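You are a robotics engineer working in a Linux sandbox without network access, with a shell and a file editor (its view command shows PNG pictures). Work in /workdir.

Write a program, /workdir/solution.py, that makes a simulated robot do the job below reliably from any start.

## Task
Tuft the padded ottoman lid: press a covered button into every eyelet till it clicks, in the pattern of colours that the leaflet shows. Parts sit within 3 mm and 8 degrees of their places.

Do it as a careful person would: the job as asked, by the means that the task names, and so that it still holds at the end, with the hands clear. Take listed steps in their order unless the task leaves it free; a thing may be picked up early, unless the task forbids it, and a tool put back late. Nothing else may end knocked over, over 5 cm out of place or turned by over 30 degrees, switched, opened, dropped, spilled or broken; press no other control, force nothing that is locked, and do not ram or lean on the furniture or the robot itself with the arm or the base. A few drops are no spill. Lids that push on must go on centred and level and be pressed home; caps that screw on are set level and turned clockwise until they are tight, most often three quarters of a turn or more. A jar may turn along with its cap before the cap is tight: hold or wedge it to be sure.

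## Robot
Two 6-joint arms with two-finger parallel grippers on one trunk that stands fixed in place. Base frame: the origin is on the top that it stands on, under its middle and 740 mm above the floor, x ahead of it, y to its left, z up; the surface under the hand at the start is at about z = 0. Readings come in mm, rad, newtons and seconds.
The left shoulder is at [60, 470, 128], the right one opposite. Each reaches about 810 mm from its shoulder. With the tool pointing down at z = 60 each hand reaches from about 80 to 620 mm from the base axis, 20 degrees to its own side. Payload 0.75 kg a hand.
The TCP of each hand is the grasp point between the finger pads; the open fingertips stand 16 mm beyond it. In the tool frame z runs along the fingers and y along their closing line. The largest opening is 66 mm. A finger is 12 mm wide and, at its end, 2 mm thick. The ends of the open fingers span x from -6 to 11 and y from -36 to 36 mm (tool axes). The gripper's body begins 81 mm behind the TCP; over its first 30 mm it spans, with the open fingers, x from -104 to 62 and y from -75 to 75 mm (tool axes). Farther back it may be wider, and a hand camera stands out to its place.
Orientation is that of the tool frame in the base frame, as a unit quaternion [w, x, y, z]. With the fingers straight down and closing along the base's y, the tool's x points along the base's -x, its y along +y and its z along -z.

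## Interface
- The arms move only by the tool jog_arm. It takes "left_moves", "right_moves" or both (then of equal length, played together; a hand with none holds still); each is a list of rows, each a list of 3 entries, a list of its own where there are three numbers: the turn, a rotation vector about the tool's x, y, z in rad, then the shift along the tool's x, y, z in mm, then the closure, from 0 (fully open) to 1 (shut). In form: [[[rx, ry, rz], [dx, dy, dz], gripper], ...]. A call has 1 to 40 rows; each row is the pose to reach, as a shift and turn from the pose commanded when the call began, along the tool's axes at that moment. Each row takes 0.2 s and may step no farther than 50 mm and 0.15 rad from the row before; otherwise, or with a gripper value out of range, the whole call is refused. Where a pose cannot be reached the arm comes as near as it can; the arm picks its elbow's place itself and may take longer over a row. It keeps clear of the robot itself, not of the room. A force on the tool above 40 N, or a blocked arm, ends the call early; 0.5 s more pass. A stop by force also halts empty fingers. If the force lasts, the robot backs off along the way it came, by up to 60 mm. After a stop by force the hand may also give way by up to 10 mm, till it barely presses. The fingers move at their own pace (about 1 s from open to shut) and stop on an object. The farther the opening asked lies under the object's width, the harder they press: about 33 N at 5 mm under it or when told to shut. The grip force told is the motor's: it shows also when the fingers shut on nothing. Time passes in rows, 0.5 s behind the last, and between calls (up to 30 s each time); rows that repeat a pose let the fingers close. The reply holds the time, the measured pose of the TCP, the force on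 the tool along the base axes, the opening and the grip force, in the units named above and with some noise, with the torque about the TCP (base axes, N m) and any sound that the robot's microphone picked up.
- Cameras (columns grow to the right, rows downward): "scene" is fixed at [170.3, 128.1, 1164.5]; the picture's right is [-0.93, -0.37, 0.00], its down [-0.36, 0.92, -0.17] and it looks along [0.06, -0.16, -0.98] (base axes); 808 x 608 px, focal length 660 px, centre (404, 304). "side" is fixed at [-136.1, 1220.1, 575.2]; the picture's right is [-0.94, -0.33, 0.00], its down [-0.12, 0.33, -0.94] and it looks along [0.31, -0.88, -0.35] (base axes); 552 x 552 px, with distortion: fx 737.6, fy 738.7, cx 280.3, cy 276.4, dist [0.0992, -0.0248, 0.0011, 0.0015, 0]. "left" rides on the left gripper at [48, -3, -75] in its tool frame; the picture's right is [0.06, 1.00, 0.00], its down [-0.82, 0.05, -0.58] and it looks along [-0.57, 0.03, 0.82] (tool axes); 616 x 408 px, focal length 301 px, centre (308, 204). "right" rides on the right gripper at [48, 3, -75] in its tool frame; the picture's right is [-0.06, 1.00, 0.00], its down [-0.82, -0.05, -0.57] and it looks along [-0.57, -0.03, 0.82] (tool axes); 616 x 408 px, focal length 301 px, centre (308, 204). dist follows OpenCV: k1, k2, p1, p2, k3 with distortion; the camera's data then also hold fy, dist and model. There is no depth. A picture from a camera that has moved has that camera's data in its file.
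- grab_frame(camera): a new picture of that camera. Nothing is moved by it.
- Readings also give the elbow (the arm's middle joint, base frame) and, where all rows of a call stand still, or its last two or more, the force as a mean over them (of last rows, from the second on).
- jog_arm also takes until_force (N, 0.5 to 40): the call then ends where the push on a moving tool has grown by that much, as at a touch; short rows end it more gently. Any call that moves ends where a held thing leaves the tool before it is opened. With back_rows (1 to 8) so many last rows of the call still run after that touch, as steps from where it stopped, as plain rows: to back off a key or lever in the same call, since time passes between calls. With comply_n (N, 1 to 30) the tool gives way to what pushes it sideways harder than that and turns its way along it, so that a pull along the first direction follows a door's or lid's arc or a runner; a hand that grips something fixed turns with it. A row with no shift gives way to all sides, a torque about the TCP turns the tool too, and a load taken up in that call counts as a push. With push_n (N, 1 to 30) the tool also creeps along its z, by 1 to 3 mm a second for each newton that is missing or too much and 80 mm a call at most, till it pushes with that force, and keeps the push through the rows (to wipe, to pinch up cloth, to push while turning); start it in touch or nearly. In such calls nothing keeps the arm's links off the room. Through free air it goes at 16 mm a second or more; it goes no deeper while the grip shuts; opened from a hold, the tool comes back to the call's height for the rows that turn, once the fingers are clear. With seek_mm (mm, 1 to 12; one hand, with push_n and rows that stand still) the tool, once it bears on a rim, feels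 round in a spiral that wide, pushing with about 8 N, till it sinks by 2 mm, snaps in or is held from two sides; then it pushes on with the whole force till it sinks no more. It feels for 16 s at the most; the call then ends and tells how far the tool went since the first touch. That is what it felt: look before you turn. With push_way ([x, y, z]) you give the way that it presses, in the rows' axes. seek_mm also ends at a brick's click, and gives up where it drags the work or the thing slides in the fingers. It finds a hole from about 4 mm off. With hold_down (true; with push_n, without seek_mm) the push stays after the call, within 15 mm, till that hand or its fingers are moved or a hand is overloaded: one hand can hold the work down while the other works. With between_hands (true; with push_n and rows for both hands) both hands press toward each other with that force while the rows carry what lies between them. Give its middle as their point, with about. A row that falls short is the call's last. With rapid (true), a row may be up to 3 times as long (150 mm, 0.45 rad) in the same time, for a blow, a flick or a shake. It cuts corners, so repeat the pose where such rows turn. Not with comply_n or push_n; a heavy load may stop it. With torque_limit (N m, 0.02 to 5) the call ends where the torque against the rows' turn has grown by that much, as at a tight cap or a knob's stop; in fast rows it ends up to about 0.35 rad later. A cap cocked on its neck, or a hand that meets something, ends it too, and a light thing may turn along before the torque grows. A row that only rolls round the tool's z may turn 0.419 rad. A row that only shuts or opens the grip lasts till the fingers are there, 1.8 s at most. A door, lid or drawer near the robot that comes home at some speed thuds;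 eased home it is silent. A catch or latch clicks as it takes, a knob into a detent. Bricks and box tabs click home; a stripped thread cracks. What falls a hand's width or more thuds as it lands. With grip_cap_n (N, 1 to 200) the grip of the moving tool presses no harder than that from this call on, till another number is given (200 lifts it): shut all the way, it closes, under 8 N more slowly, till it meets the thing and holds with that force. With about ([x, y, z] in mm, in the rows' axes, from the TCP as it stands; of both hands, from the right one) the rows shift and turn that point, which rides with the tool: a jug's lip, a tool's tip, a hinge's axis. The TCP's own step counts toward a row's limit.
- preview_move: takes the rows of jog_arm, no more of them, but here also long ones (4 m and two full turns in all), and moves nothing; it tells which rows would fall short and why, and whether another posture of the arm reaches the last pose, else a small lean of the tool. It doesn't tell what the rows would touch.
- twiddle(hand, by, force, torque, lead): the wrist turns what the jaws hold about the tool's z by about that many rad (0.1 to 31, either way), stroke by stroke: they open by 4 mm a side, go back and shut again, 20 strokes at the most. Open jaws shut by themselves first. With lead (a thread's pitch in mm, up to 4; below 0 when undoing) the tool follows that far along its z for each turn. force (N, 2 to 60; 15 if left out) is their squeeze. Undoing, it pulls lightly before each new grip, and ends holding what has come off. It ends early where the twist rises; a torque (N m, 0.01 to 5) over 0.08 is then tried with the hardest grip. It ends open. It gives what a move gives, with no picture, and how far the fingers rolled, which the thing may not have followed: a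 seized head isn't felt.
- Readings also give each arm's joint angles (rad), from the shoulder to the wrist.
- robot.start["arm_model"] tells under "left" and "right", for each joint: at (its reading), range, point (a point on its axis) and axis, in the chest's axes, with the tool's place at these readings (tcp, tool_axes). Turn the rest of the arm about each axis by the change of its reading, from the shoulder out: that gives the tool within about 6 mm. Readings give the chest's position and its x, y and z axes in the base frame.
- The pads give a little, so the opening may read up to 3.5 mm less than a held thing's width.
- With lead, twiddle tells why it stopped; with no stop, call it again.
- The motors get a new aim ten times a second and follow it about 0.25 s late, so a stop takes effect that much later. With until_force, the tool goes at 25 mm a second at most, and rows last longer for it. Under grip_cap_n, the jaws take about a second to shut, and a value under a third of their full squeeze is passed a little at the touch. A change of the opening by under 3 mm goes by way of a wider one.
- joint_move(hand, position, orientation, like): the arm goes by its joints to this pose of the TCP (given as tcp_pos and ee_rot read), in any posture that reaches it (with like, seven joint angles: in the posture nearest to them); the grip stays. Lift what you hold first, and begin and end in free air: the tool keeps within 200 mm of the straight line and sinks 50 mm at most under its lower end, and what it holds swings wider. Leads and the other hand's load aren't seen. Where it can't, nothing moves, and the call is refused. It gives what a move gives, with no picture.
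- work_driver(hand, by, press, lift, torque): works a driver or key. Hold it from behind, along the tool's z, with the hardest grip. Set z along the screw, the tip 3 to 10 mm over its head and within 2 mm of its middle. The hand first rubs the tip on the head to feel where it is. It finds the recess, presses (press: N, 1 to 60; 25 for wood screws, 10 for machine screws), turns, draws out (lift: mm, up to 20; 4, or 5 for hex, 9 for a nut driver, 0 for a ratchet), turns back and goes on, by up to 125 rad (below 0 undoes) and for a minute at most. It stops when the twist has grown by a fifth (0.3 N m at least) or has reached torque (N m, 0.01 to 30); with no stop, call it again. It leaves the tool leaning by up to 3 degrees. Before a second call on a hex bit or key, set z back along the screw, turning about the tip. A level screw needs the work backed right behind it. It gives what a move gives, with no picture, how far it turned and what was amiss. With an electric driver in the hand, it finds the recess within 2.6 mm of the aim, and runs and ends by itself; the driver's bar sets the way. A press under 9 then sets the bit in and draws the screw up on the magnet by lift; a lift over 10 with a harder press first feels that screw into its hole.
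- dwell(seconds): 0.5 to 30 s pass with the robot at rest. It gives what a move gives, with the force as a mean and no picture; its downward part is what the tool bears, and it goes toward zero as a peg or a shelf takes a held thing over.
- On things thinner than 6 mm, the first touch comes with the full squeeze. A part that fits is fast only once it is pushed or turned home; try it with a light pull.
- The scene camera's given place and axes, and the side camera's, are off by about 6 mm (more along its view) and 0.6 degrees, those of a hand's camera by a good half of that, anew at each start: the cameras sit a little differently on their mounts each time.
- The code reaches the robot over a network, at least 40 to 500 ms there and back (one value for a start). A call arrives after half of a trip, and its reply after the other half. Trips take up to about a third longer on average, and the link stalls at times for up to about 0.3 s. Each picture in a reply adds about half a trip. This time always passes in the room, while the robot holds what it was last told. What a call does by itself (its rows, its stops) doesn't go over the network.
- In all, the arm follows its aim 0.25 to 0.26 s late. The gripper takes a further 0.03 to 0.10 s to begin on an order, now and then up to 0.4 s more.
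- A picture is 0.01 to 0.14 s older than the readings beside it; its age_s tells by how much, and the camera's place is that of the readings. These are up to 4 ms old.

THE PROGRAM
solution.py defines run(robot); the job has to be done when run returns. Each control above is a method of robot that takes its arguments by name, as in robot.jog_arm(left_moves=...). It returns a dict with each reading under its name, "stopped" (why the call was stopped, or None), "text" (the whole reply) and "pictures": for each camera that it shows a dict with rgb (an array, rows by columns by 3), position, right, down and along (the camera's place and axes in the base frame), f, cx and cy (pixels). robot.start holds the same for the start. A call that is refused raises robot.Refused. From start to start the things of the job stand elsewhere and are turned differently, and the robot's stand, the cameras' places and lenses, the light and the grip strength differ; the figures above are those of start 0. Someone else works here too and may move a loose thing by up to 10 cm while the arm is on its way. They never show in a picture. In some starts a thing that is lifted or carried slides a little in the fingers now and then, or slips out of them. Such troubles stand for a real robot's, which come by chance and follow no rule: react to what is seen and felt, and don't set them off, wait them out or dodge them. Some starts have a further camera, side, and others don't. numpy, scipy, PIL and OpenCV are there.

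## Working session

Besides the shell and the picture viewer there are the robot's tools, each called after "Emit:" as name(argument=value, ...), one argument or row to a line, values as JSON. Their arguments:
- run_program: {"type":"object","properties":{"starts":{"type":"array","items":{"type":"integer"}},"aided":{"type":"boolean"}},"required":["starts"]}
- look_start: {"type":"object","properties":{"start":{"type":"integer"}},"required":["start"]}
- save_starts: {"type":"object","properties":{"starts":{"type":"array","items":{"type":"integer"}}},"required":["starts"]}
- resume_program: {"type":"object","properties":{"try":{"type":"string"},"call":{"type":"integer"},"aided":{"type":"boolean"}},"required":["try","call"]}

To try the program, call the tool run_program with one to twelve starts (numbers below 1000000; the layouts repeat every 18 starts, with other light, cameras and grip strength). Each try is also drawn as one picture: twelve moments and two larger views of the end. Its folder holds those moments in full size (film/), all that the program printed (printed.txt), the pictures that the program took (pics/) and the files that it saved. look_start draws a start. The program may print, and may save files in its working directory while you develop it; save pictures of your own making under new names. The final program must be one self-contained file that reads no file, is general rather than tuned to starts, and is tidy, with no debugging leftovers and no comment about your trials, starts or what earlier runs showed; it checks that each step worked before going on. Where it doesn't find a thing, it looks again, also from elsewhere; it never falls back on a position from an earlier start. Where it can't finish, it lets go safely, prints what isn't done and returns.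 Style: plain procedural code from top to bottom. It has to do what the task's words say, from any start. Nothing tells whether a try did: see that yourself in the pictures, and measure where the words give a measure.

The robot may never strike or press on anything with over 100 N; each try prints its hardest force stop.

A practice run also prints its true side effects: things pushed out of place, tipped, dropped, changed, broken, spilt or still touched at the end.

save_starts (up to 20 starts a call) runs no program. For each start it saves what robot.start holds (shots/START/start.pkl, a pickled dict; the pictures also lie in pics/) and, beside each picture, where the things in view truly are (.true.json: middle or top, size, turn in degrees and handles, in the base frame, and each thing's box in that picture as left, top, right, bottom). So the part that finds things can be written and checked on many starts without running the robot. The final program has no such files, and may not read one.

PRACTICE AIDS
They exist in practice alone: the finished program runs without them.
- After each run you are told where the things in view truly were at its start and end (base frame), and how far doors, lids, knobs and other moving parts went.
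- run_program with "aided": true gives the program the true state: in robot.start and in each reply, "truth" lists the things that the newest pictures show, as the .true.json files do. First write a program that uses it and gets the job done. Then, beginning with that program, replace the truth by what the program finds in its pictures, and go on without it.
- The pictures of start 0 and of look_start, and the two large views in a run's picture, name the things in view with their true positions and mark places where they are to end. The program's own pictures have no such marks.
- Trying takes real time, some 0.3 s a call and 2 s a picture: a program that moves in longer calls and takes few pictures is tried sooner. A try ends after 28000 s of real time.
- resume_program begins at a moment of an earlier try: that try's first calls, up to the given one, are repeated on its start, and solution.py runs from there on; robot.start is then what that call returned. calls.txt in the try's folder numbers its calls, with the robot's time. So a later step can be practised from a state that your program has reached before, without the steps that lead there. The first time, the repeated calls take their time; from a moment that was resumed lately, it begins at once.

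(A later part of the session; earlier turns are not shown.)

```bash
cd /workdir && cat dev/p2_scene.py
```

```text
# ---------------------------------------------------------------- the view from above

CELL = 2.0
MAP_X, MAP_Y = np.meshgrid(np.arange(720, 0, -CELL), np.arange(680, -680, -CELL), indexing="ij")
MAP_Z = 22.0


def sample(picture, pixels):
    """A one-channel picture's values at pixels (column, row)."""
    return map_coordinates(picture, [pixels[..., 1], pixels[..., 0]], order=1, mode="nearest")


def colours_at(picture, pixels):
    return np.stack([sample(picture[..., k], pixels) for k in range(3)], -1)


def map_points(z):
    return np.stack([MAP_X, MAP_Y, np.full(MAP_X.shape, z)], -1)


def map_cells(view, points):
    """The cells (column, row) of the map in which the scene camera shows the points."""
    flat = points + (view.place - points) * (MAP_Z - points[..., 2:]) / (view.place[2] - points[..., 2:])
    return np.stack([MAP_Y[0, 0] - flat[..., 1], MAP_X[0, 0] - flat[..., 0]], -1) / CELL


def map_point(view, cell, z):
    """The point at height z that a cell of the map shows."""
    flat = np.array([MAP_X[0, 0] - cell[1] * CELL, MAP_Y[0, 0] - cell[0] * CELL, MAP_Z])
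    return flat + (view.place - flat) * (z - MAP_Z) / (view.place[2] - MAP_Z)


def top_map(view):
    """The picture as a map of the table, in log colours, and which cells it covers."""
    pixels = project(view, map_points(MAP_Z)).astype(np.float32)
    rgb = cv2.remap(view.rgb, pixels, None, cv2.INTER_LINEAR, borderMode=cv2.BORDER_REPLICATE)
    covered = np.all((pixels > 1) & (pixels < np.array(view.rgb.shape[1::-1]) - 2), -1)
    return np.log(rgb + 4), covered


def blur(picture, sigma):
    return cv2.GaussianBlur(picture.astype(np.float32), (0, 0), sigma)


def tints(logs):
    """Redness, blueness and lightness of log colours."""
    return logs[..., 0] - logs[..., 1], logs[..., 2] - logs[..., 1], logs[..., 1]


def best_pose(view, picture, points, weights, middle, reach, step):
    """The pose of a thing at which the map's values at its points, weighted, are highest."""
    step = np.array([step, step, step / length(points[:, :2]).max()])
    for _ in range(4):
        x, y = grid(*(m + np.arange(-r, r + s / 2, s) for m, r, s in zip(middle[:2], reach, step)))
        shifts = np.stack([x, y, 0 * x], -1)[:, None]
        yaws = middle[2] + np.arange(-reach[2], reach[2] + step[2] / 2, step[2])
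        scores = np.array([sample(picture, map_cells(view, points @ rot_z(yaw).T + shifts)) @ weights
                           for yaw in yaws])
        i, j = np.unravel_index(scores.argmax(), scores.shape)
        middle, reach, step = np.array([x[j], y[j], yaws[i]]), step * 1.2, step * 0.4
    return middle, scores[i, j]


def spots(logs):
    """How much each cell differs from its surroundings, as eyelets and buttons do."""
    return length(blur(logs, 4.5 / CELL) - blur(logs, 13 / CELL))


def find_lid(view, logs):
    """The lid's pose, from its lattice of spots with plain cloth between them."""
    weights = np.r_[np.full(len(EYELETS), 1 / len(EYELETS)), np.full(len(CLOTH), -1 / len(CLOTH))]
    spot = spots(logs)
    pose, score = best_pose(view, np.tanh(spot / 0.35), np.vstack([EYELETS, CLOTH]), weights,
                            (360, 0, 0), (180, 240, 35 * DEG), 7.0)
    if score < 0.2:
        return None
    return best_pose(view, blur(spot, 1.0), EYELETS, np.ones(len(EYELETS)), pose, (8, 8, 2 * DEG), 2.0)[0]


def woodiness(logs):
    """About 0.11 on the bare table, in glare too, and near 0 on paper and cloth."""
    redness, blueness, _ = tints(logs)
    return redness + 0.45 * np.minimum(blueness, 0.15)


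def find_leaflet(view, logs, lid):
    """The middle of the leaflet's foot and its yaw, from its outline against the wood."""
    half = LEAFLET_WIDTH / 2
    outline = [(y, 0, 0, 1) for y in np.linspace(-half + 8, half - 8, 18)]
    outline += [(side * half, up, -side, 0) for side in (-1, 1) for up in np.linspace(8, 150, 9)]
    points = np.array([on_leaflet(y + dy * d, up + dup * d)
                       for y, up, dy, dup in outline for d in (5, -5)])
    paper = blur(np.clip((0.11 - woodiness(logs)) / 0.09, 0, 1), 2 / CELL)
    paper += 0.3 * blur(tints(logs)[2], 2 / CELL)
    pose, score = best_pose(view, paper, points, np.tile([1, -1], len(outline)) / len(outline),
                            (lid[0] + 230, 0, 0), (115, 240, 16 * DEG), 6.0)
    return pose if score > 0.2 else None


def on_leaflet(y, up):
    """A point of the leaflet's face, from the middle of its foot."""
    return np.array([up * np.sin(LEAFLET_LEAN), y, up * np.cos(LEAFLET_LEAN)])


def blobs(mask, least):
    """Outlines of a mask's patches that are at least so many mm thick."""
    size = int(least / CELL) | 1
    mask = cv2.morphologyEx(mask.astype(np.uint8), cv2.MORPH_OPEN, np.ones((size, size), np.uint8))
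    return cv2.findContours(mask, cv2.RETR_EXTERNAL, cv2.CHAIN_APPROX_NONE)[0]


def find_blocks(view, logs, lid):
    """The poses of the blocks of pale wood at the lid's ends, from their outlines against the table."""
    x, y, z = np.array(BLOCK_SIZE) / 2
    outline = [(along, side * y, 0, side) for side in (-1, 1) for along in np.linspace(8 - x, x - 8, 10)]
    outline += [(side * x, along, side, 0) for side in (-1, 1) for along in np.linspace(8 - y, y - 8, 5)]
    points = np.array([(px + dx * d, py + dy * d, z) for px, py, dx, dy in outline for d in (-5, 5)])
    _, blueness, light = tints(blur(logs, 3 / CELL))
    found = [best_pose(view, light - blueness, points, np.tile([1, -1], len(outline)) / len(outline),
                       (lid[0], lid[1] + side * 360, 0), (110, 100, 35 * DEG), 7.0) for side in (-1, 1)]
    return [pose for pose, score in found if score > 0.4]


def cover(view, points, grow):
    """The cells of the map that a convex thing with these corners hides."""
    mask = np.zeros(MAP_X.shape, np.uint8)
    hull = cv2.convexHull(np.round(map_cells(view, points)).astype(np.int32))
    cv2.fillConvexPoly(mask, hull, 1)
    cv2.polylines(mask, [hull], True, 1, max(1, int(2 * grow / CELL)))
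    return mask > 0


def box_corners(pose, size):
    return placed(np.array(list(itertools.product((-0.5, 0.5), (-0.5, 0.5), (0, 1)))) * size, pose)


def robot_cover(job, view):
    hidden = cover(view, np.array([(0, 0, 0), (0, 0, 60.0)]), 56)
    for arm in job.arms:
        foot, elbow = arm.shoulder * [1, 1, 0], true_pose(arm, arm.q)[2]
        hidden |= cover(view, foot[None], 102) | cover(view, np.array([foot, arm.shoulder]), 70)
        hidden |= cover(view, np.array([arm.shoulder, elbow]), 55)
        hidden |= cover(view, np.vstack([arm_spheres(arm, arm.q, arm.gap)[0], elbow]), 45)
    return hidden


def find_clutter(view, logs, unknown, lid):
    """Boxes (pose, size) round whatever else stands about; big things at the sides count as tall."""
    outlined = cv2.dilate(spots(logs), np.ones((13, 13))) > 0.2
    logs = blur(logs, 1.5)
    redness, blueness, _ = tints(logs)
    wood = woodiness(logs)
    greyest_wood = np.percentile(wood[unknown & (np.abs(MAP_Y) < 400) & (MAP_X < 600)], 10)
    paper = (wood < min(0.04, greyest_wood - 0.035)) & (blueness < 0.13)
    paint, brass = (redness < -0.25) & (blueness < 0.25), blueness < -0.25
    other = (paper | paint | brass) & outlined & unknown & (MAP_X < WALL_X - 20)
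    joined = cv2.morphologyEx(other.astype(np.uint8), cv2.MORPH_CLOSE, np.ones((7, 7)))
    boxes = []
    for outline in blobs(joined, 14):
        x, y, w, h = cv2.boundingRect(outline)
        size = np.array([h * CELL, w * CELL, 25.0])
        middle = map_point(view, (x + w / 2, y + h / 2), 8.0)
        if size[:2].min() > 30 and size[:2].max() > 70 and abs(middle[1]) + size[1] / 2 > 440:
            behind = np.array([0, 100.0, 0])
            middle, size = middle + np.sign(middle[1] - lid[1]) * behind / 2, size + behind + [0, 0, 245]
        boxes.append(((*middle[:2], 0.0), size))
    return boxes


def greyness(logs):
    """1 on white and grey, from warm sunlight to cool shade."""
    redness, blueness, _ = tints(logs)
    return np.clip(1 - np.maximum(redness - 0.02, -0.18 - redness) / 0.08, 0, 1) \
        * np.clip(1 - np.maximum(-blueness, blueness - 0.25) / 0.08, 0, 1)


def colour_marks(logs):
    """For each colour of button, a measure that is about 1 higher on it than round it."""
    redness, blueness, light = tints(logs)
    return {"red": np.clip((redness - 0.1) / 0.45, 0, 1.2) * (blueness > -0.25),
            "blue": np.clip((blueness - 0.05) / 0.3, 0, 1.2) * (redness > -0.45),
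            "white": np.maximum(greyness(logs) * (0.5 + 1.5 * (light - blur(light, 20 / CELL))), 0)}


def round_about(picture, radius, count, share):
    """For each cell, a quantile of the values on a circle round it."""
    turns = np.arange(count) * 2 * np.pi / count
    steps = np.round(np.c_[np.cos(turns), np.sin(turns)] * radius / CELL).astype(int)
    return np.sort([np.roll(picture, step, (0, 1)) for step in steps], 0)[int(share * count)]


def white_on_lid(job, view, logs):
    """The mark of white buttons on the padding: they are lighter and bluer than its cloth."""
    _, blueness, light = tints(logs)
    padding = cover(view, box_corners(job.lid, (200, 390, 50))[1::2], 0)
    return padding * np.clip(14 * blueness, 0, 1.2) * np.clip(6 * (light - blur(light, 20 / CELL)), 0, 1.2)


def find_buttons(job, view, logs, open_ground):
    """Whatever looks like a button, the likeliest first."""
    found, marks = [], colour_marks(logs)
    marks["white"] = np.where(cover(view, box_corners(job.lid, (*LID_SIZE[:2], 30)), 1),
                              white_on_lid(job, view, logs), marks["white"])
    supports = [box(job.lid, PADDING_SIZE)] + [box(pose, BLOCK_SIZE) for pose in job.blocks], []
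    for colour, mark in marks.items():
        mark = blur(mark, 0.8)
        around = round_about(mark, 18, 16, 0.7)
        score = blur(round_about(mark, 6, 8, 0.3) - around, 1.2) * open_ground
        peaks = (score > 0.2) & (score == cv2.dilate(score, np.ones((9, 9))))
        for row, column in np.argwhere(peaks):
            ray = [map_point(view, (column, row), z) for z in (57.0, 28.0, 22.0)]
            under = [room_at(point - 12 * UP, supports) < 0 for point in ray[:2]]
            found.append(SimpleNamespace(colour=colour, score=score[row, column], axis=-UP,
                                         centre=ray[(under + [True]).index(True)]))
    found.sort(key=lambda b: -b.score)
    return [b for k, b in enumerate(found)
            if all(length(b.centre - other.centre) > 17 for other in found[:k])]


def times_near(places, button):
    return sum(length((place - button.centre)[:2]) < 15 for place in places)


def is_seated(job, button):
    return times_near(placed(EYELETS, job.lid)[job.seated], button) > 0


def likeliest(job, buttons):
    """As many of the likeliest buttons of each colour as are still to be used."""
    for button in buttons:
        button.score *= 0.55 ** times_near(job.empty_places, button) * (not is_seated(job, button))
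    buttons = sorted((b for b in buttons if b.score > 0.2), key=lambda b: -b.score)
    if job.pattern is None:
        return buttons[:len(EYELETS)]
    return [b for k, b in enumerate(buttons)
            if sum(other.colour == b.colour for other in buttons[:k]) < len(free_eyelets(job, b.colour))]


def free_eyelets(job, colour):
    return [k for k, wanted in enumerate(job.pattern) if wanted == colour and not job.seated[k]]


def survey(job):
    """Finds lid, leaflet, blocks, buttons and clutter in a new picture from above."""
    view = take_picture(job, "scene")
    if job.scene is not None:
        view.place, view.axes = job.scene
    logs, covered = top_map(view)
    lid = find_lid(view, logs)
    if lid is None:
        return None
    logs -= np.median(logs[cover(view, box_corners(lid, (150, 340, 45)), 0)], 0)
    leaflet = find_leaflet(view, logs, lid)
    if leaflet is None:
        return None
    if job.lid is None or length(placed(EYELETS, lid) - placed(EYELETS, job.lid)).max() > 18:
        job.lid = lid
    view.lid, job.leaflet = lid, leaflet
    job.blocks = max(find_blocks(view, logs, lid), job.blocks, key=len)

    face = np.array([on_leaflet(side * LEAFLET_WIDTH / 2, up) for side in (-1, 1) for up in (0, 330)])
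    face = placed(face, leaflet)
    ground = covered & ~robot_cover(job, view) & ~cover(view, face, 0)
    unknown = ground & ~cover(view, np.vstack([face, face * [1, 1, 0]]), 25)
    for pose, size in [(lid, LID_SIZE)] + [(pose, BLOCK_SIZE) for pose in job.blocks]:
        unknown &= ~cover(view, box_corners(pose, size), 8)
    buttons = find_buttons(job, view, logs, ground & (np.abs(MAP_Y) < 620) & (MAP_X < 690))
    for button in buttons:
        unknown &= ~cover(view, button.centre[None], 20 * (button.score > 0.45))
    job.clutter = find_clutter(view, logs, unknown, lid)
    tall = [box(pose, size) for pose, size in job.clutter if size[2] > 50], []
    job.loose = likeliest(job, [b for b in buttons if room_at(b.centre, tall) > 5])
    return view


def true_scene_camera(job, view):
    """Corrects the scene camera's pose so that it shows the eyelets where the hands do."""
    spot = spots(top_map(view)[0])
    rows, columns = grid(np.arange(-4, 5), np.arange(-4, 5))
    pixels = []
    for cell in map_cells(view, placed(EYELETS, view.lid)):
        near = cell + np.c_[columns, rows]
        weights = np.maximum(sample(spot, near) - 0.5 * sample(spot, near).max(), 0)
        pixels.append(project(view, map_point(view, weights @ near / weights.sum(), EYELET_Z)))
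    true = resected(view, placed(EYELETS, job.lid), pixels, (5, 5, 10), 0.008)
    job.scene = true.place, true.axes
```

```bash
cd /workdir && cat dev/p3_calib.py dev/p4_leaflet.py
```

```text
# ---------------------------------------------------------------- calibrating on the eyelets

def goldness(rgb):
    return ((rgb[..., 0] + rgb[..., 1]) / 2 - rgb[..., 2]) / (rgb.max(-1) + 15)


def ring_middle(view, logs, middle):
    """The middle of the ring that lies about there, fitted to its outermost edge; or None."""
    pixel = length(middle - view.place) / view.f
    for reach in (3 + 2 * pixel, 2 + 2 * pixel):
        points = middle + (EYELET_RADIUS + np.arange(reach, -reach, -pixel / 4))[:, None] * CIRCLE[:, None]
        colours = colours_at(logs, project(view, points))
        change = length(colours[:, 8:] - colours[:, :-8])
        edge = change[:, 1:-1] >= np.maximum(np.maximum(change[:, :-2], change[:, 2:]), 0.15)
        rim = points[np.arange(len(CIRCLE)), edge.argmax(1) + 5, :2]
        fit = least_squares(lambda x: length(rim - x[:2]) - x[2], np.r_[middle[:2], EYELET_RADIUS],
                            loss="cauchy", f_scale=pixel / 2 + 0.1)
        middle = np.r_[fit.x[:2], EYELET_Z]
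    return middle if np.mean(edge.any(1) & (np.abs(fit.fun) < pixel + 0.2)) > 0.6 else None


def find_rings(view):
    """The pixels of the whole, free eyelets' middles in a hand's picture; their rings are gold or glare."""
    rgb = blur(view.rgb, 0.7)
    logs, cloth = np.log(rgb + 4), cv2.medianBlur(rgb.astype(np.uint8), 91).astype(np.float32)
    gold = goldness(rgb) - goldness(cloth)
    glare = np.maximum(np.log((rgb.mean(-1) + 4) / (cloth.mean(-1) + 4)), 0)
    height, width = gold.shape
    found = []
    for brass, level in itertools.product((gold + 0.75 * glare, gold), (0.24, 0.18, 0.31, 0.13)):
        mask = (brass > level).astype(np.uint8)
        for outline in cv2.findContours(mask, cv2.RETR_EXTERNAL, cv2.CHAIN_APPROX_NONE)[0]:
            x, y, w, h = cv2.boundingRect(outline)
            if len(outline) < 24 or min(x, y, width - x - w, height - y - h) < 1:
                continue
            rim = at_height(view, outline[:, 0].astype(float), EYELET_Z)
            middle = np.r_[cv2.fitEllipse(rim[:, :2].astype(np.float32))[0], EYELET_Z]
            radii = length(rim - middle)
            if (abs(radii.mean() / EYELET_RADIUS - 1) < 0.25 and radii.std() < 0.1 * EYELET_RADIUS
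                    and all(length(middle - other) > 10 for other in found)):
                middle = ring_middle(view, logs, middle)
                found += [] if middle is None else [middle]
    return project(view, np.reshape(found, (-1, 3)))


def match_rings(view, pixels, lid, within):
    """Which eyelets the rings are, allowing a common shift: (eyelets, pixels, shift)."""
    offsets = (at_height(view, pixels, EYELET_Z)[:, None] - placed(EYELETS, lid))[..., :2]
    best, best_score = (np.zeros(0, int), pixels[:0], np.zeros(2)), -np.inf
    for shift in offsets[length(offsets) < within]:
        misses = length(offsets - shift)
        near = misses.min(1) < 0.15 * within + 4
        score = near.sum() - length(shift) / within
        if score > best_score:
            which = misses.argmin(1)[near]
            best, best_score = (which, pixels[near], offsets[near, which].mean(0)), score
    return best


def on_hand(arm, view, errors):
    """The hand's camera in the tool frame."""
    place, axes = mount(arm, errors)
    return SimpleNamespace(f=view.f, middle=view.middle, place=place, axes=axes)


def find_finger_corners(arm, views):
    """The pixels of the open fingers' tips, which are dark and stay put while the rest moves."""
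    grey = np.median([view.rgb.mean(-1) for view in views], 0)
    window = np.stack(np.meshgrid(*[np.arange(-24, 24, 0.25)] * 2), -1)
    seen = []
    for side, expected in zip((-1, 1), project(on_hand(arm, views[0], arm.errors), FINGER_CORNERS)):
        patch = sample(grey, expected + window)
        dark = patch <= np.mean(np.percentile(patch, (5, 70)))
        parts, stats = cv2.connectedComponentsWithStats(dark.astype(np.uint8))[1:3]
        finger = window[parts == 1 + stats[1:, cv2.CC_STAT_AREA].argmax()]
        seen.append(expected + finger[np.argmin(finger @ [side, 1.0])] - [side * 0.6, 0.6])
    return np.array(seen)


def cloth_tint(views, lid):
    """The colour cast of the lid's grey cloth in these views."""
    logs = []
    for view in views:
        pixels = project(view, placed(CLOTH, lid))
        pixels = pixels[np.all((pixels > 5) & (pixels < view.middle * [1.95, 0.65]), 1)]
        logs += list(np.log(colours_at(blur(view.rgb, 2), pixels) + 4))
    return np.median(logs - np.mean(logs, 1, keepdims=True), 0)


def adjust(job, rings, fingers, lid_guess):
    """Fits both arms' errors and the lid's pose to all sightings; gives the rms in px."""
    spread = np.r_[[0.035] * 6, [0.02] * 6, 2, 2, 3, [0.006] * 3, [3.5] * 3]
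    spread = np.r_[spread, spread, 15, 15, 0.03]
    prior = np.r_[np.zeros(42), lid_guess]

    def misses(x):
        left, right, lid = np.split(prior + x * spread, [21, 42])
        errors, eyelets = {"left": left, "right": right}, placed(EYELETS, lid)
        return np.concatenate(
            [project(hand_camera(arm, view, errors[arm.name]), eyelets[which]) - pixels
             for arm, view, which, pixels in rings]
            + [(project(on_hand(arm, view, errors[arm.name]), FINGER_CORNERS) - pixels) / 3
               for arm, view, pixels in fingers]).ravel()

    x = (np.r_[job.arms[0].errors, job.arms[1].errors, job.lid] - prior) / spread
    x = least_squares(lambda x: np.r_[misses(x) / 3, x], x, max_nfev=6).x
    x = least_squares(lambda x: np.r_[2 * np.arcsinh(misses(x)), x], x, max_nfev=12).x
    job.arms[0].errors, job.arms[1].errors, job.lid = np.split(prior + x * spread, [21, 42])
    return np.sqrt(np.mean(np.minimum(misses(x) ** 2, 25)))


# Where on the lid to look (toward the arm's own side), from how far, heading and lean.
LID_VIEWS = [((-20, 100), 175, 0, -5), ((-20, 90), 250, 55, 5), ((0, 0), 260, 25, 35),
             ((-30, 120), 240, 0, -25), ((-10, 60), 250, -60, 15), ((20, 110), 220, -105, -10),
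             ((30, -40), 210, -15, 30)]


def calibrate(job):
    """Looks at the eyelets with both hands, to learn where the hands truly are."""
    rings, fingers, lid_guess = [], [], job.lid
    for arm in job.arms:
        views = []
        for (x, y), distance, heading, lean in LID_VIEWS:
            target = placed(np.array([x, -arm.sign * y, EYELET_Z]), job.lid)
            options = viewpoints(job, arm, target, distance, 18 * DEG)
            view = view_from(job, arm, options,
                             np.abs(options.heading + arm.sign * heading * DEG) / (10 * DEG)
                             + np.abs(options.lean - lean * DEG) / (5 * DEG))
            if view is None:
                continue
            which, pixels, _ = match_rings(view, find_rings(view), job.lid, 35)
            if len(which) >= 2:
                views.append(view)
                rings.append((arm, view, which, pixels))
                adjust(job, rings, fingers, lid_guess)
        if len(views) < 4:
            return False
        fingers.append((arm, views[0], find_finger_corners(arm, views)))
        arm.tint = cloth_tint([hand_camera(arm, view) for view in views], job.lid)
    return adjust(job, rings, fingers, lid_guess) < 1.5


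# ---------------------------------------------------------------- reading the leaflet

PANEL = (-135.0, 70.0)


def colour_of(logs):
    """The name of a log colour that is given relative to the lid's cloth."""
    redness, blueness, _ = tints(logs)
    if max(redness, blueness) > 0.3:
        return "red" if redness > blueness else "blue"
    return "white" if blueness > -0.3 else None


def read_panel(job, view):
    """The colour of each eyelet in the leaflet's drawing from above; None if it is unclear."""
    up, y = np.meshgrid(PANEL[1] + np.arange(-60, 60, 0.5), PANEL[0] + np.arange(-90, 90, 0.5),
                        indexing="ij")
    pixels = project(view, placed(np.moveaxis(on_leaflet(y, up), 0, -1), job.leaflet))
    logs = np.log(cv2.remap(view.rgb, pixels.astype(np.float32), None, cv2.INTER_LINEAR) + 4)
    spot = np.tanh(length(blur(logs, 3) - blur(logs, 10)) / 0.3)
    column, row, scale, slant = grid(np.arange(140, 221, 1.5), np.arange(85, 156, 1.5),
                                     np.arange(0.53, 0.62, 0.015), np.arange(-2, 3) * 1.5 * DEG)
    drawn = np.vstack([EYELETS, CLOTH]) @ rot_z(slant) * scale[:, None, None]
    cells = drawn[..., 1::-1] + np.c_[column, row][:, None]
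    values = sample(spot, cells)
    best = np.argmax(values[:, :len(EYELETS)].mean(1) - values[:, len(EYELETS):].mean(1))
    colours = colours_at(blur(logs, 2), cells[best])
    beside = length(EYELETS[:, None] - CLOTH).argsort(1)[:, :3]
    colours = colours[:len(EYELETS)] - np.median(colours[len(EYELETS):][beside], 1)
    names = [colour_of(colour) for colour in colours]
    if any(name is None or (name == "white" and colour[1] < 0.3) for name, colour in zip(names, colours)):
        return None
    return names


def read_pattern(job):
    """Looks at the leaflet until two views of it agree; gives the colours or None."""
    target = placed(on_leaflet(*PANEL), job.leaflet)
    square = rot_z(job.leaflet[2]) @ [np.cos(LEAFLET_LEAN), 0, -np.sin(LEAFLET_LEAN)]
    readings = []
    for arm in job.arms[::-1]:
        for distance, aside in ((230, 0), (270, 15), (200, -15), (310, -25)):
            options = viewpoints(job, arm, target, distance, 21 * DEG)
            view = view_from(job, arm, options,
                             angle(options.sight, rot_z(aside * DEG) @ square) / (5 * DEG))
            names = view and read_panel(job, view)
            if names in readings:
                return names
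            readings += [names] if names else []
    return None
```

```bash
cd /workdir && cat dev/p5_button.py dev/p6_plan.py
```

```text
# ---------------------------------------------------------------- a button in a hand's picture

# Profiles of head and stem: (distance along the axis, radius).
HEAD = np.array([(UNDERSIDE, 12.0), (4.4, 13.15), (-3.8, 12.95), (-6.0, 9.9), (-8.0, 3.0)])
STEM = np.array([(UNDERSIDE, STEM_RADIUS), (STEM_TIP - 1.3, STEM_RADIUS), (STEM_TIP, 1.8)])
# The tilts at which a button comes to rest: on its stem, on stem and rim, on its rim, on its dome.
ON_STEM, PROPPED, ON_RIM, ON_DOME = 0.0, 59 * DEG, 97 * DEG, 165 * DEG


def surface(centre, axis, profile):
    circle = CIRCLE[::2] @ frame(axis).T
    return (centre + profile[:, :1, None] * axis + profile[:, 1:, None] * circle).reshape(-1, 3)


def resting_height(axis):
    """How high a button's centre is when it rests on the table; the top of its dome gives."""
    return -surface(np.zeros(3), axis, np.vstack([HEAD[:-1], STEM]))[:, 2].min()


def all_round(tilt):
    """Evenly spread directions that all have this tilt."""
    return tilted(tilt, np.linspace(0, 2 * np.pi, 1 + int(26 * np.sin(tilt)), endpoint=False))


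def lying_poses(eye, centre):
    """Poses that a loose button may have which a camera at `eye` shows at `centre`.

    Those that need a prop have a handicap. On the table, the tilt tells the height.
    """
    tilts = [(tilt, 0) for tilt in (ON_STEM, PROPPED, ON_RIM, ON_DOME, np.pi)]
    poses = []
    for tilt, handicap in tilts + [(tilt * DEG, 0.1) for tilt in (44, 77, 116, 134, 150)]:
        lower = (centre[2] - resting_height(tilted(tilt, 0.0))) * (centre[2] < MAP_Z + 3)
        poses += [(centre - lower * (eye - centre) / (eye - centre)[2], axis, handicap)
                  for axis in all_round(tilt)]
    return poses


def beyond(pixels, shape):
    """How far pixels lie outside the convex hull of the pixels `shape`."""
    return (pixels @ WAYS.T - (shape @ WAYS.T).max(0)).max(-1)


def rim_of(shape, spacing):
    """Evenly spaced points on a convex hull, and their outward normals."""
    hull = cv2.convexHull(shape.astype(np.float32))[:, 0].astype(float)
    sides = np.roll(hull, -1, 0) - hull
    ends = np.cumsum(length(sides))
    along = np.arange(0, ends[-1], spacing)
    k = np.searchsorted(ends, along)
    points = hull[k] + sides[k] - unit(sides[k]) * (ends[k] - along)[:, None]
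    return points, unit(sides[k]) @ [[0, -1], [1, 0]]


def faces(view, centre, axis):
    """Whether the camera sees the side of the head that bears the stem."""
    return axis @ (view.place - centre) > UNDERSIDE


def areas(view, centre, axis, spacing):
    """Evenly spaced pixels well inside what is visible of the head and of the stem."""
    head, stem = (project(view, surface(centre, axis, profile)) for profile in (HEAD, STEM))
    pixels = project(view, centre) + spacing * np.stack(grid(*[np.arange(-16, 17)] * 2), -1)
    off_head, off_stem = beyond(pixels, head) / spacing, beyond(pixels, stem) / spacing
    if faces(view, centre, axis):
        return pixels[(off_head < -1) & (off_stem > 0.5)], pixels[off_stem < 0]
    return pixels[off_head < -0.5], pixels[(off_stem < 0) & (off_head > 0)]


def outlines(view, centre, axis, spacing):
    """The visible outline, as (points, normals), of the head and of the stem."""
    head, stem = (project(view, surface(centre, axis, profile)) for profile in (HEAD, STEM))
    (head_rim, head_normals), (stem_rim, stem_normals) = rim_of(head, spacing), rim_of(stem, spacing)
    if faces(view, centre, axis):
        free, shown = beyond(head_rim, stem) > 1, np.full(len(stem_rim), True)
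    else:
        free, shown = np.full(len(head_rim), True), beyond(stem_rim, head) > 1
    return (head_rim[free], head_normals[free]), (stem_rim[shown], stem_normals[shown])


def cropped(view, point, radius):
    """The part of a view round a point; the picture's border is repeated where it ends."""
    corner = np.round(project(view, point)) - radius
    rgb = cv2.warpAffine(view.rgb, np.c_[np.eye(2), -corner], (2 * radius, 2 * radius),
                         borderMode=cv2.BORDER_REPLICATE)
    return SimpleNamespace(**{**vars(view), "rgb": rgb, "middle": view.middle - corner})


def cues(view, colour):
    """How much each pixel looks like a head of that colour, and like brass.

    A white head takes on the colours round it, so only its edges tell.
    """
    logs = np.log(blur(view.rgb, 0.6) + 4) - view.tint
    head = colour_marks(logs)[colour] * (colour != "white")
    return np.clip(head, 0, 1), np.clip((-tints(logs)[1] - 0.3) / 0.3, 0, 1)


def rough_poses(view, looks, poses, reach, scale):
    """The best few unlike matches among the poses (centre, axis, handicap), shifted by up to `reach`."""
    soft = blur(view.rgb, 0.5 * scale)
    dy, dx = np.gradient(soft, axis=(0, 1)) / (soft.mean(-1, keepdims=True) + 25) * scale
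    edges = np.stack([dx * dx, 2 * dx * dy, dy * dy], -1).sum(-2)
    edges /= edges[..., :1] + edges[..., 2:] + 0.01
    head_look, brass_look = blur(looks[0], 0.5 * scale), blur(looks[1], 0.4 * scale)
    shifts = np.round(np.stack(grid(*[np.arange(-reach, reach + 0.1)] * 2), -1) * scale).astype(int)

    def at(picture, points):
        cells = (np.round(points).astype(int) @ [1, len(soft)])[:, None] + shifts @ [1, len(soft)]
        return np.take(picture.reshape(len(soft) ** 2, *picture.shape[2:]), cells, 0, mode="clip")

    def on_edge(points, normals):
        x, y = normals.T
        return np.einsum("psk,pk->s", at(edges, points), np.c_[x * x, x * y, y * y])

    def step(look, points, normals):
        return (at(look, points - 1.3 * scale * normals) - at(look, points + 1.5 * scale * normals)).sum(0)

    scores = []
    for centre, axis, handicap in poses:
        head, stem = outlines(view, centre, axis, 2.5 * scale)
        in_head, in_stem = areas(view, centre, axis, 1.6 * scale)
        scores.append((on_edge(*head) + step(head_look, *head)) / len(head[0]) - handicap
                      + (step(brass_look, *stem) + 0.3 * on_edge(*stem) - 0.4 * len(stem[0])) / 18
                      + at(0.5 * head_look - 20 * brass_look, in_head).mean(0)
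                      + at(brass_look - 0.5 * head_look - 0.2, in_stem).sum(0) / 30)
    scores -= 0.15 * (length(shifts) / (reach * scale)) ** 2
    axes, best = np.array([axis for _, axis, _ in poses]), []
    for _ in range(4):
        k, j = np.unravel_index(scores.argmax(), scores.shape)
        centre, axis, _ = poses[k]
        ray = rays(view, project(view, centre) + shifts[j])
        best.append((view.place + ray * length(centre - view.place), axis))
        scores[np.outer(angle(axes, axis) < 22 * DEG, length(shifts - shifts[j]) < 3.5 * scale)] = -np.inf
    return best


def edge_points(view, look, points, normals, reach):
    """Along each normal that has one within reach, the edge at which the look ends."""
    offsets = np.arange(-reach - 2, reach + 2.1, 0.5)
    lines = points[:, None] + normals[:, None] * offsets[:, None]
    colours, offsets = colours_at(view.rgb, lines), offsets[2:-2]
    change = length(colours[:, 4:] - colours[:, :-4])
    fading = sample(look, lines[:, :-4]) - sample(look, lines[:, 4:])
    strength = np.tanh(change / (colours[:, 2:-2].mean(-1) + 25) / 0.5) + fading
    peak = np.argmax(strength * np.exp(-0.4 * (offsets / reach) ** 2), 1)
    near = change * (np.abs(np.arange(len(offsets)) - peak[:, None]) <= 3)
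    weights = np.maximum(near - 0.6 * near.max(1, keepdims=True), 0) + 1e-9
    found = points + normals * (weights @ offsets / weights.sum(1))[:, None]
    return found[strength[np.arange(len(peak)), peak] > 0.2]


def refined(view, looks, centre, axis, doubt, scale):
    """The pose fitted to the picture's edges, and the share of the head's outline that lies on one."""
    sight = frame(unit(centre - view.place))

    def pose(x):
        return centre + sight @ (x[:3] * [3, 3, doubt]), unit(axis + frame(axis)[:, :2] @ x[3:] * 3 * DEG)

    def misses(x, edges):
        return [beyond(points, project(view, surface(*pose(x), profile))) / scale
                for points, profile in zip(edges, (HEAD, STEM))]

    def softened(x, edges):
        miss = np.concatenate(misses(x, edges)) / 0.3
        return np.r_[np.sign(miss) * np.sqrt(np.log1p(miss ** 2)), x]

    x = np.zeros(5)
    for within in (1.8, 1.2, 0.8):
        parts = outlines(view, *pose(x), 1.2 * scale)
        edges = [edge_points(view, look, *part, within * scale) for look, part in zip(looks, parts)]
        x = least_squares(softened, x, args=(edges,), max_nfev=10).x
    return pose(x), np.sum(np.abs(misses(x, edges)[0]) < 0.35) / len(parts[0][0])


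def fit_button(view, colour, poses, reach, doubt):
    """The button of this colour within `reach` mm of one of the poses, or None.

    `doubt` tells by how many mm its distance from the camera may be off.
    """
    middle = np.mean([centre for centre, _, _ in poses], 0)
    scale = view.f / max((middle - view.place) @ view.axes[:, 2], 50)
    view = cropped(view, middle, int((reach + 36) * scale))
    looks = cues(view, colour)
    pose, share = None, -1.0
    for centre, axis in rough_poses(view, looks, poses, reach, scale):
        other, other_share = refined(view, looks, centre, axis, doubt, scale)
        if other_share > share + 0.1:
            pose, share = other, other_share
        if share > 0.63:
            break
    head = outlines(view, *pose, 1.2 * scale)[0][0]
    logs = np.log(np.median(colours_at(view.rgb, (head + head.mean(0)) / 2), 0) + 4) - view.tint
    debug(view=view, edges=[], share=share, logs=logs, pose=pose, rough=pose, colour=colour, poses=poses, reach=reach, doubt=doubt)
    if share < 0.55 or colour_of(logs) != colour:
        return None
    brass = sample(looks[1], areas(view, *pose, scale)[1])
    return SimpleNamespace(centre=pose[0], axis=pose[1], stemless=len(brass) > 25 and brass.mean() < 0.15)


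# ---------------------------------------------------------------- planning

# A hold is a button's pose in the tool frame. Its slant is the angle from the fingers to the
# stem, toward the camera: the tool leans by as much over the eyelet, and from about 15 degrees
# on the camera sees the stem's tip.
SLANTS = np.arange(-172.5, 180.1, 7.5) * DEG
ROLLS = rot_z(np.arange(0, 360, 15) * DEG)
APPROACH, HOVER, INSERTED = 40.0, 17.0, 9.0
DETOUR = 14.0  # the cost of laying a button down to take it again


def slanted_hold(slant, depth=12.0, along=0.0):
    """The hold by the point that lies so far along the button's axis, so deep in the fingers."""
    axis = tilted(np.pi - slant, 0.0)
    return SimpleNamespace(centre=np.array([1.0, 0.0, depth]) - along * axis, axis=axis)


def slanted_grip(slants, depth, along, **more):
    return SimpleNamespace(holds=slanted_hold(slants, depth, along), **more,
                           detour=DETOUR + angle(tilted(slants, 0.0), tilted(20 * DEG, 0.0)) / (12 * DEG))


def edge_grip():
    """Pinches the top of a lying head from back and front, which needs no room beside it."""
    askew, side, dip = grid(np.arange(-30, 31, 15) * DEG, (-1, 1), np.arange(0, 31, 15) * DEG)
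    holds = SimpleNamespace(axis=unit(np.c_[np.tan(askew), side, np.tan(dip)]),
                            centre=np.c_[1 + 0 * dip, 0 * dip, 21 - 5 * np.sin(dip)])
    return SimpleNamespace(holds=holds, gap=30.0, width=EDGE, handicap=3.0,
                           detour=DETOUR + 6 + (askew ** 2 + dip ** 2) / (25 * DEG) ** 2)


# A grip is a family of holds, with the fingers' opening before and after they shut. Only a
# button that is held by its rim can go into an eyelet.
RIM, EDGE, STALK = 24.0, 12.0, 6.0
GRIPS = [slanted_grip(SLANTS, depth, 0.0, gap=gap, width=RIM, handicap=handicap)
         for depth, gap, handicap in ((12, 46, 0), (12, 35, 1), (14.5, 46, 1.5), (14.5, 35, 2.5))]
GRIPS += [slanted_grip(SLANTS[np.abs(SLANTS) > 110 * DEG], 12, 17.0, gap=22, width=STALK, handicap=1.0),
          edge_grip()]


def postures(arm, hold, centre, axis):
    """For every roll about its axis, the joint angles that bring a held button to a pose."""
    axes = frame(axis) @ ROLLS @ np.swapaxes(frame(hold.axis), -1, -2)[..., None, :, :]
    return joints_for(arm, centre - (axes @ hold.centre[..., None, :, None])[..., 0], axes)


def working_cost(arm, q, things, gap, least, ample):
    """The cost of postures that must be come down to, with the fingers closing about level."""
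    axes = true_pose(arm, q)[1]
    lean, skew = angle(axes[..., 2], -UP), np.abs(axes[..., 2, 1])
    cost = (lean / (45 * DEG)) ** 4 + (skew / 0.3) ** 2 + 0.3 * strain(shifted(arm, q, APPROACH * UP))
    fit = (lean < 58 * DEG) & (skew < 0.52) & np.isfinite(cost)
    cost[~fit] = np.inf
    cost[fit] += pose_cost(arm, q[fit], things, gap, least, ample)
    return cost


def over_eyelet(job, arm, hold, eyelet):
    """Postures that bring the stem's tip to the mouth of an eyelet, and their cost."""
    q = postures(arm, hold, placed(EYELETS[eyelet], job.lid) + STEM_TIP * UP, -UP)
    return q, working_cost(arm, q, obstacles(job), 40.0, -2.0, 6.0)


def eyelet_costs(job, arm, eyelet):
    """For each slant of the hold, what it costs this arm to fill the eyelet."""
    cost = np.interp(SLANTS / DEG, (-16, 8, 15, 22, 30, 46), (7, 5, 2, 0, 0, 1), np.inf, np.inf)
    fit = np.isfinite(cost)
    cost[fit] += over_eyelet(job, arm, slanted_hold(SLANTS[fit]), eyelet)[1].min(1)
    return cost


def plan_goal(job, button):
    """The free eyelets of the button's colour, with what taking each costs the other buttons."""
    eyelets = free_eyelets(job, button.colour)
    costs = np.array([[eyelet_costs(job, arm, k) for k in eyelets] for arm in job.arms])
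    others = np.zeros((0, len(eyelets)))
    for other in job.loose:
        if other.colour == button.colour and other is not button:
            far = np.array([length(other.centre - arm.shoulder) / 600 for arm in job.arms])
            others = np.vstack([others, np.minimum((costs.min(2) + far[:, None] ** 16).min(0), DETOUR)])
    rests = [np.delete(others, k, 1) for k in range(len(eyelets))]
    extra = np.array([rest[linear_sum_assignment(rest)].sum() for rest in rests])
    extra = 0.7 * (extra - extra.min())
    direct = {arm.name: (cost + extra[:, None]).min(0) for arm, cost in zip(job.arms, costs)}
    return SimpleNamespace(eyelets=eyelets, extra=extra, direct=direct)


def plan_grasp(job, button, goal, arms, grips=GRIPS, least=1.0):
    """The best grasp of a button, counting what is left to do after it; None if there is none."""
    things, plans = obstacles(job, button), []
    for arm, grip in itertools.product(arms, grips):
        q = postures(arm, grip.holds, button.centre, button.axis)
        onward = np.minimum(goal.direct[arm.name] if grip.width == RIM else np.inf, grip.detour)
        cost = working_cost(arm, q, things, grip.gap, least, 7.0) + onward[:, None] + grip.handicap
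        for name, place, tried in job.tried_grasps:
            if name == arm.name and times_near([place], button):
                cost += 3.0 * (length(q - tried) < 0.4)
        k, roll = np.unravel_index(cost.argmin(), cost.shape)
        plans.append(SimpleNamespace(
            cost=cost[k, roll], arm=arm, q=q[k, roll], grip=grip, direct=onward[k] < grip.detour[k],
            hold=SimpleNamespace(centre=grip.holds.centre[k], axis=grip.holds.axis[k])))
    best = min(plans, key=lambda plan: plan.cost)
    return best if np.isfinite(best.cost) else None


def free_spots(job, arms):
    """A few places on the open table that these arms reach well."""
    x, y = grid(np.arange(90, 600, 12), np.arange(-420, 421, 12))
    points = np.c_[x, y, np.full(x.shape, 10.0)]
    room = room_at(points, obstacles(job))
    cost = np.where(room < 35, np.inf, np.clip((90 - room) / 30, 0, 2) ** 2)
    for arm in arms:
        cost += (np.maximum(np.abs(length(points - arm.shoulder) - 410) - 70, 0) / 60) ** 2
    places = []
    while len(places) < 6 and np.isfinite(cost.min()):
        places.append((points[cost.argmin()] * [1, 1, 0], cost.min()))
        cost[length(points - places[-1][0]) < 60] = np.inf
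    return places


def plan_lay_down(job, arm, goal):
    """The posture at which to let the held button go so that the next grasp is the best."""
    taker = min(job.arms, key=lambda a: goal.direct[a.name].min() + 4.0 * (a is not arm))
    things, best, best_cost = obstacles(job), None, np.inf
    for rest, tilts, at_least in ((PROPPED, (56, 68), 0), (ON_RIM, (86, 102, 115), DETOUR),
                                  (ON_DOME, (155, 175), DETOUR + 6)):
        for (spot, spot_cost), yaw in itertools.product(free_spots(job, (arm, taker)),
                                                        np.arange(0, 360, 22.5) * DEG):
            axes = tilted(np.array(tilts) * DEG, yaw)
            q = np.vstack([postures(arm, arm.held, spot + resting_height(a) * UP, a) for a in axes])
            cost = working_cost(arm, q, things, 44.0, 0.0, 3.0) + 0.5 * spot_cost
            cost += np.repeat(np.abs(np.array(tilts) - rest / DEG) / 10, len(ROLLS))
            if cost.min() + at_least >= best_cost:
                continue
            axis = tilted(rest, yaw)
            lying = SimpleNamespace(centre=spot + resting_height(axis) * UP, axis=axis)
            onward = plan_grasp(job, lying, goal, [taker], GRIPS[:1])
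            if onward and cost.min() + onward.cost < best_cost:
                best, best_cost = q[cost.argmin()], cost.min() + onward.cost
                debug(lying=lying, cost=best_cost, onward=onward)
    return best
```

```bash
cd /workdir && cat dev/harness.py && cat dev/tools.py && ls runs | tail -15 && ls runs/026_start3047 | head -30
```

```text
# ================================================================ dev harness
import pickle, time, traceback, sys, copy
np.set_printoptions(precision=1, suppress=True, linewidth=170)
LOG = []; SPY = []; TEXT = []
def pack(rgb): return cv2.imencode('.png', np.asarray(rgb).astype(np.uint8)[..., ::-1])[1].tobytes()
def plain(x):
    if isinstance(x, SimpleNamespace): return SimpleNamespace(**{k: (v.astype(np.uint8) if k == 'rgb' else plain(v)) for k, v in vars(x).items() if k != 'robot'})
    if isinstance(x, (list, tuple)): return [plain(v) for v in x]
    return copy.deepcopy(x)
def note(tag, **kw):
    LOG.append(('note', dict(tag=tag, n=SPY[0].n, t=SPY[0].t, **{k: plain(v) for k, v in kw.items()})))
def debug(**kw):
    f = sys._getframe(1); note(f.f_code.co_name, caller=f.f_back.f_code.co_name, **kw)
def say(*a): TEXT.append('%4d %4.0f ' % (SPY[0].n, SPY[0].t) + ' '.join(str(x) for x in a))
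class Spy:
    def __init__(self, robot):
        self.r = robot; self.start = robot.start; self.Refused = robot.Refused; self.truth = {}; self.t = 0; self.n = 0; SPY.append(self)
        self.keep('start', {}, robot.start)
    def keep(self, name, kw, r):
        d = {k: v for k, v in r.items() if k != 'pictures'}
        d['kw'] = kw; d['n'] = self.n
        d['pictures'] = {c: {**{k: v for k, v in p.items() if k != 'rgb'}, 'png': pack(p['rgb'])} for c, p in (r.get('pictures') or {}).items()}
        self.t = r.get('time_s', self.t)
        LOG.append((name, d))
        if name in ('jog_arm', 'joint_move'):
            odd = [l for l in r['text'].split('\n') if not l.startswith(('left_', 'right_', 'time_s', 'chest', 'left joints', 'right joints', 'heard: snap', 'stops so far'))]
            odd = [l.replace('the force on the tool changed by as much as was asked; the commanded pose now lies on the row', 'touch')[:110] for l in odd]
            if odd: say('   !!', sys._getframe(4).f_code.co_name, sys._getframe(5).f_code.co_name, ' | '.join(odd)[:150])
    def __getattr__(self, name):
        def f(**kw):
            r = getattr(self.r, name)(**kw); self.n += 1; self.keep(name, kw, r); return r
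        return f
_move = move
def move(job, arm, stops, *a, **kw):
    q0 = arm.q; c0 = inverse(arm, *arm.aim); trim = arm.trim
    r = _move(job, arm, stops, *a, **kw)
    note('move', arm=arm.name, q0=q0, c0=c0, stops=np.array(stops), cmd=inverse(arm, *arm.aim), q=arm.q, stopped=not r, kw=kw, trim=trim, caller=sys._getframe(1).f_code.co_name)
    return r
_hand_picture = hand_picture
def hand_picture(job, arm):
    v = _hand_picture(job, arm)
    note('view', arm=arm.name, index=len(LOG) - 1, errors=arm.errors, lid=np.array(job.lid), caller=sys._getframe(1).f_code.co_name, held=arm.held, **{k: x for k, x in vars(v).items() if k != 'rgb'})
    return v
def traced(name, show):
    f = globals()[name]
    def g(*a, **k):
        t = time.process_time(); r = f(*a, **k)
        s = show(r, *a)
        if s is not None: say(name, s)
        return r
    globals()[name] = g
def tilt_of(b): return '%s %s t%.0f y%.0f' % (b.colour, b.centre, angle(b.axis, -UP) / DEG, np.arctan2(b.axis[1], b.axis[0]) / DEG)
def slant_of(h): return h and '%s s%.0f y%.2f' % (h.centre, np.arctan2(h.axis[0], h.axis[2]) / DEG, h.axis[1])
traced('inspect', lambda r, job, arm, b: '%s %s %s' % (r, arm.name, tilt_of(b)))
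traced('pick', lambda r, job, b, g: '%s %s %s %s gap %.0f cost %.1f direct %s -> %.1f' % (r, g.arm.name, slant_of(g.hold), {24: 'rim', 6: 'stem', 12: 'edge'}[g.grip.width], g.grip.gap, g.cost, g.direct, g.arm.gap))
traced('measure_hold', lambda r, arm, v: '%s %s' % (r, slant_of(arm.held)))
traced('hover', lambda r, job, arm, goal: r and '%d %s' % (r[0], r[1] - placed(EYELETS[r[0]], job.lid)) or 'None')
traced('descend', lambda r, job, arm, q, *a: '%.1f %s' % (r, (true_pose(arm, arm.q)[0] - true_pose(arm, q)[0])[:2]))
traced('press', lambda r, *a: str(r))
traced('search', lambda r, *a: str(r and r.centre))
traced('line_up', lambda r, job, arm, start, *a: '%s %s' % (r is not None, forward(arm, arm.q)[0] - forward(arm, start)[0]))
traced('find_mouth', lambda r, *a: None if r is not None else 'None')
traced('travel', lambda r, *a: None if r else 'False')
traced('plan_lay_down', lambda r, *a: str(r is not None))
traced('read_pattern', lambda r, *a: str(r and ''.join(c[0] for c in r)))
traced('calibrate', lambda r, job: '%s %s' % (r, job.lid * [1, 1, 1 / DEG]))
_survey = survey
def survey(job):
    r = _survey(job); note('survey', job=job, ok=r is not None); return r
_work_on = work_on
def work_on(job, button):
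    say('---- work_on', button.colour, button.centre, 'score %.2f' % button.score, 'loose', len(job.loose), 'seated', job.seated.sum())
    return _work_on(job, button)
_run = run
def run(robot):
    spy = Spy(robot); t = time.time()
    try: _run(spy)
    except Exception: traceback.print_exc()
    pickle.dump(LOG, open('log.pkl', 'wb'))
    open('trace.txt', 'w').write('\n'.join(TEXT) + '\n')
    print('t %.0f real %.0f turns %d fails' % (spy.t, time.time() - t, sum('work_on' in l[:25] for l in TEXT)), [l[:40] for l in TEXT if 'False' in l[:32] or 'None' in l[:32]][:12])
import pickle, glob, json, sys, time, cv2, numpy as np
from types import SimpleNamespace
sys.path.insert(0, '/workdir/dev')
from view import sheet
np.set_printoptions(precision=2, suppress=True, linewidth=170)
def load(run):
    return pickle.load(open(glob.glob(f'/workdir/runs/{run}/log.pkl')[0], 'rb'))
def rgb_of(p): return cv2.imdecode(np.frombuffer(p['png'], np.uint8), 1)[..., ::-1].astype(np.float32)
def as_view(p):
    l, _, r = np.linalg.svd(np.array([p[k] for k in ("right", "down", "along")]).T)
    return SimpleNamespace(rgb=rgb_of(p) if 'png' in p else np.asarray(p['rgb'], np.float32), f=p['f'], middle=np.array([p['cx'], p['cy']]), place=np.array(p['position'], float), axes=l @ r)
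def scenes(L): return [as_view(d['pictures']['scene']) for n, d in L if n == 'grab_frame' and 'scene' in d['pictures']]
def views(L):
    out = []
    for i, (n, d) in enumerate(L):
        if n == 'note' and d['tag'] == 'view':
            v = SimpleNamespace(**d); v.rgb = rgb_of(L[d['index']][1]['pictures'][d['arm']]); v.at = i; v.call = L[d['index']][1]['n']; out.append(v)
    return out
def truth0(k):
    T = {}
    for f in glob.glob(f'/workdir/shots/{k % 18}/pics/*.true.json'):
        for t in json.load(open(f))['things']: T[(t['name'], tuple(t['centre']))] = t
    return list(T.values())
def u8(x): return np.clip(x, 0, 255).astype(np.uint8)
def src(*parts): return ''.join(open(f'/workdir/dev/{p}.py').read() for p in parts)
def notes(L, tag=None, caller=None):
    return [SimpleNamespace(at=i, **d) for i, (n, d) in enumerate(L) if n == 'note' and (tag is None or d['tag'] == tag) and (caller is None or d.get('caller') == caller)]
PARTS = ('p1_base', 'p2_scene', 'p3_calib', 'p4_leaflet', 'p5_button', 'p6_plan', 'p7_job')
DBG = {}
def debug(**k): DBG.update(k)
def zoom(v, p, half=60, z=3, gamma=1.0):
    M = np.array([[z, 0, z * (half - p[0])], [0, z, z * (half - p[1])]], float)
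    im = cv2.warpAffine(v.rgb.astype(np.float32), M, (int(2 * half * z), int(2 * half * z)), flags=cv2.INTER_CUBIC)
    im = u8(255 * (np.maximum(im, 0) / 255) ** gamma).copy()
    def dots(P, col, r=1):
        for q in np.reshape(P, (-1, 2)): cv2.circle(im, tuple(np.round(M @ np.r_[q, 1]).astype(int).tolist()), r, col, -1)
    return im, dots
021_start2016
021_start2020
021_start2022
026_start2020
026_start3009
026_start3014
026_start3015
026_start3022
026_start3026
026_start3029
026_start3030
026_start3047
026_start3050
026_start3073
026_start3075
calls.txt
film
film.png
log.pkl
pics
printed.txt
solution.py
trace.txt
```

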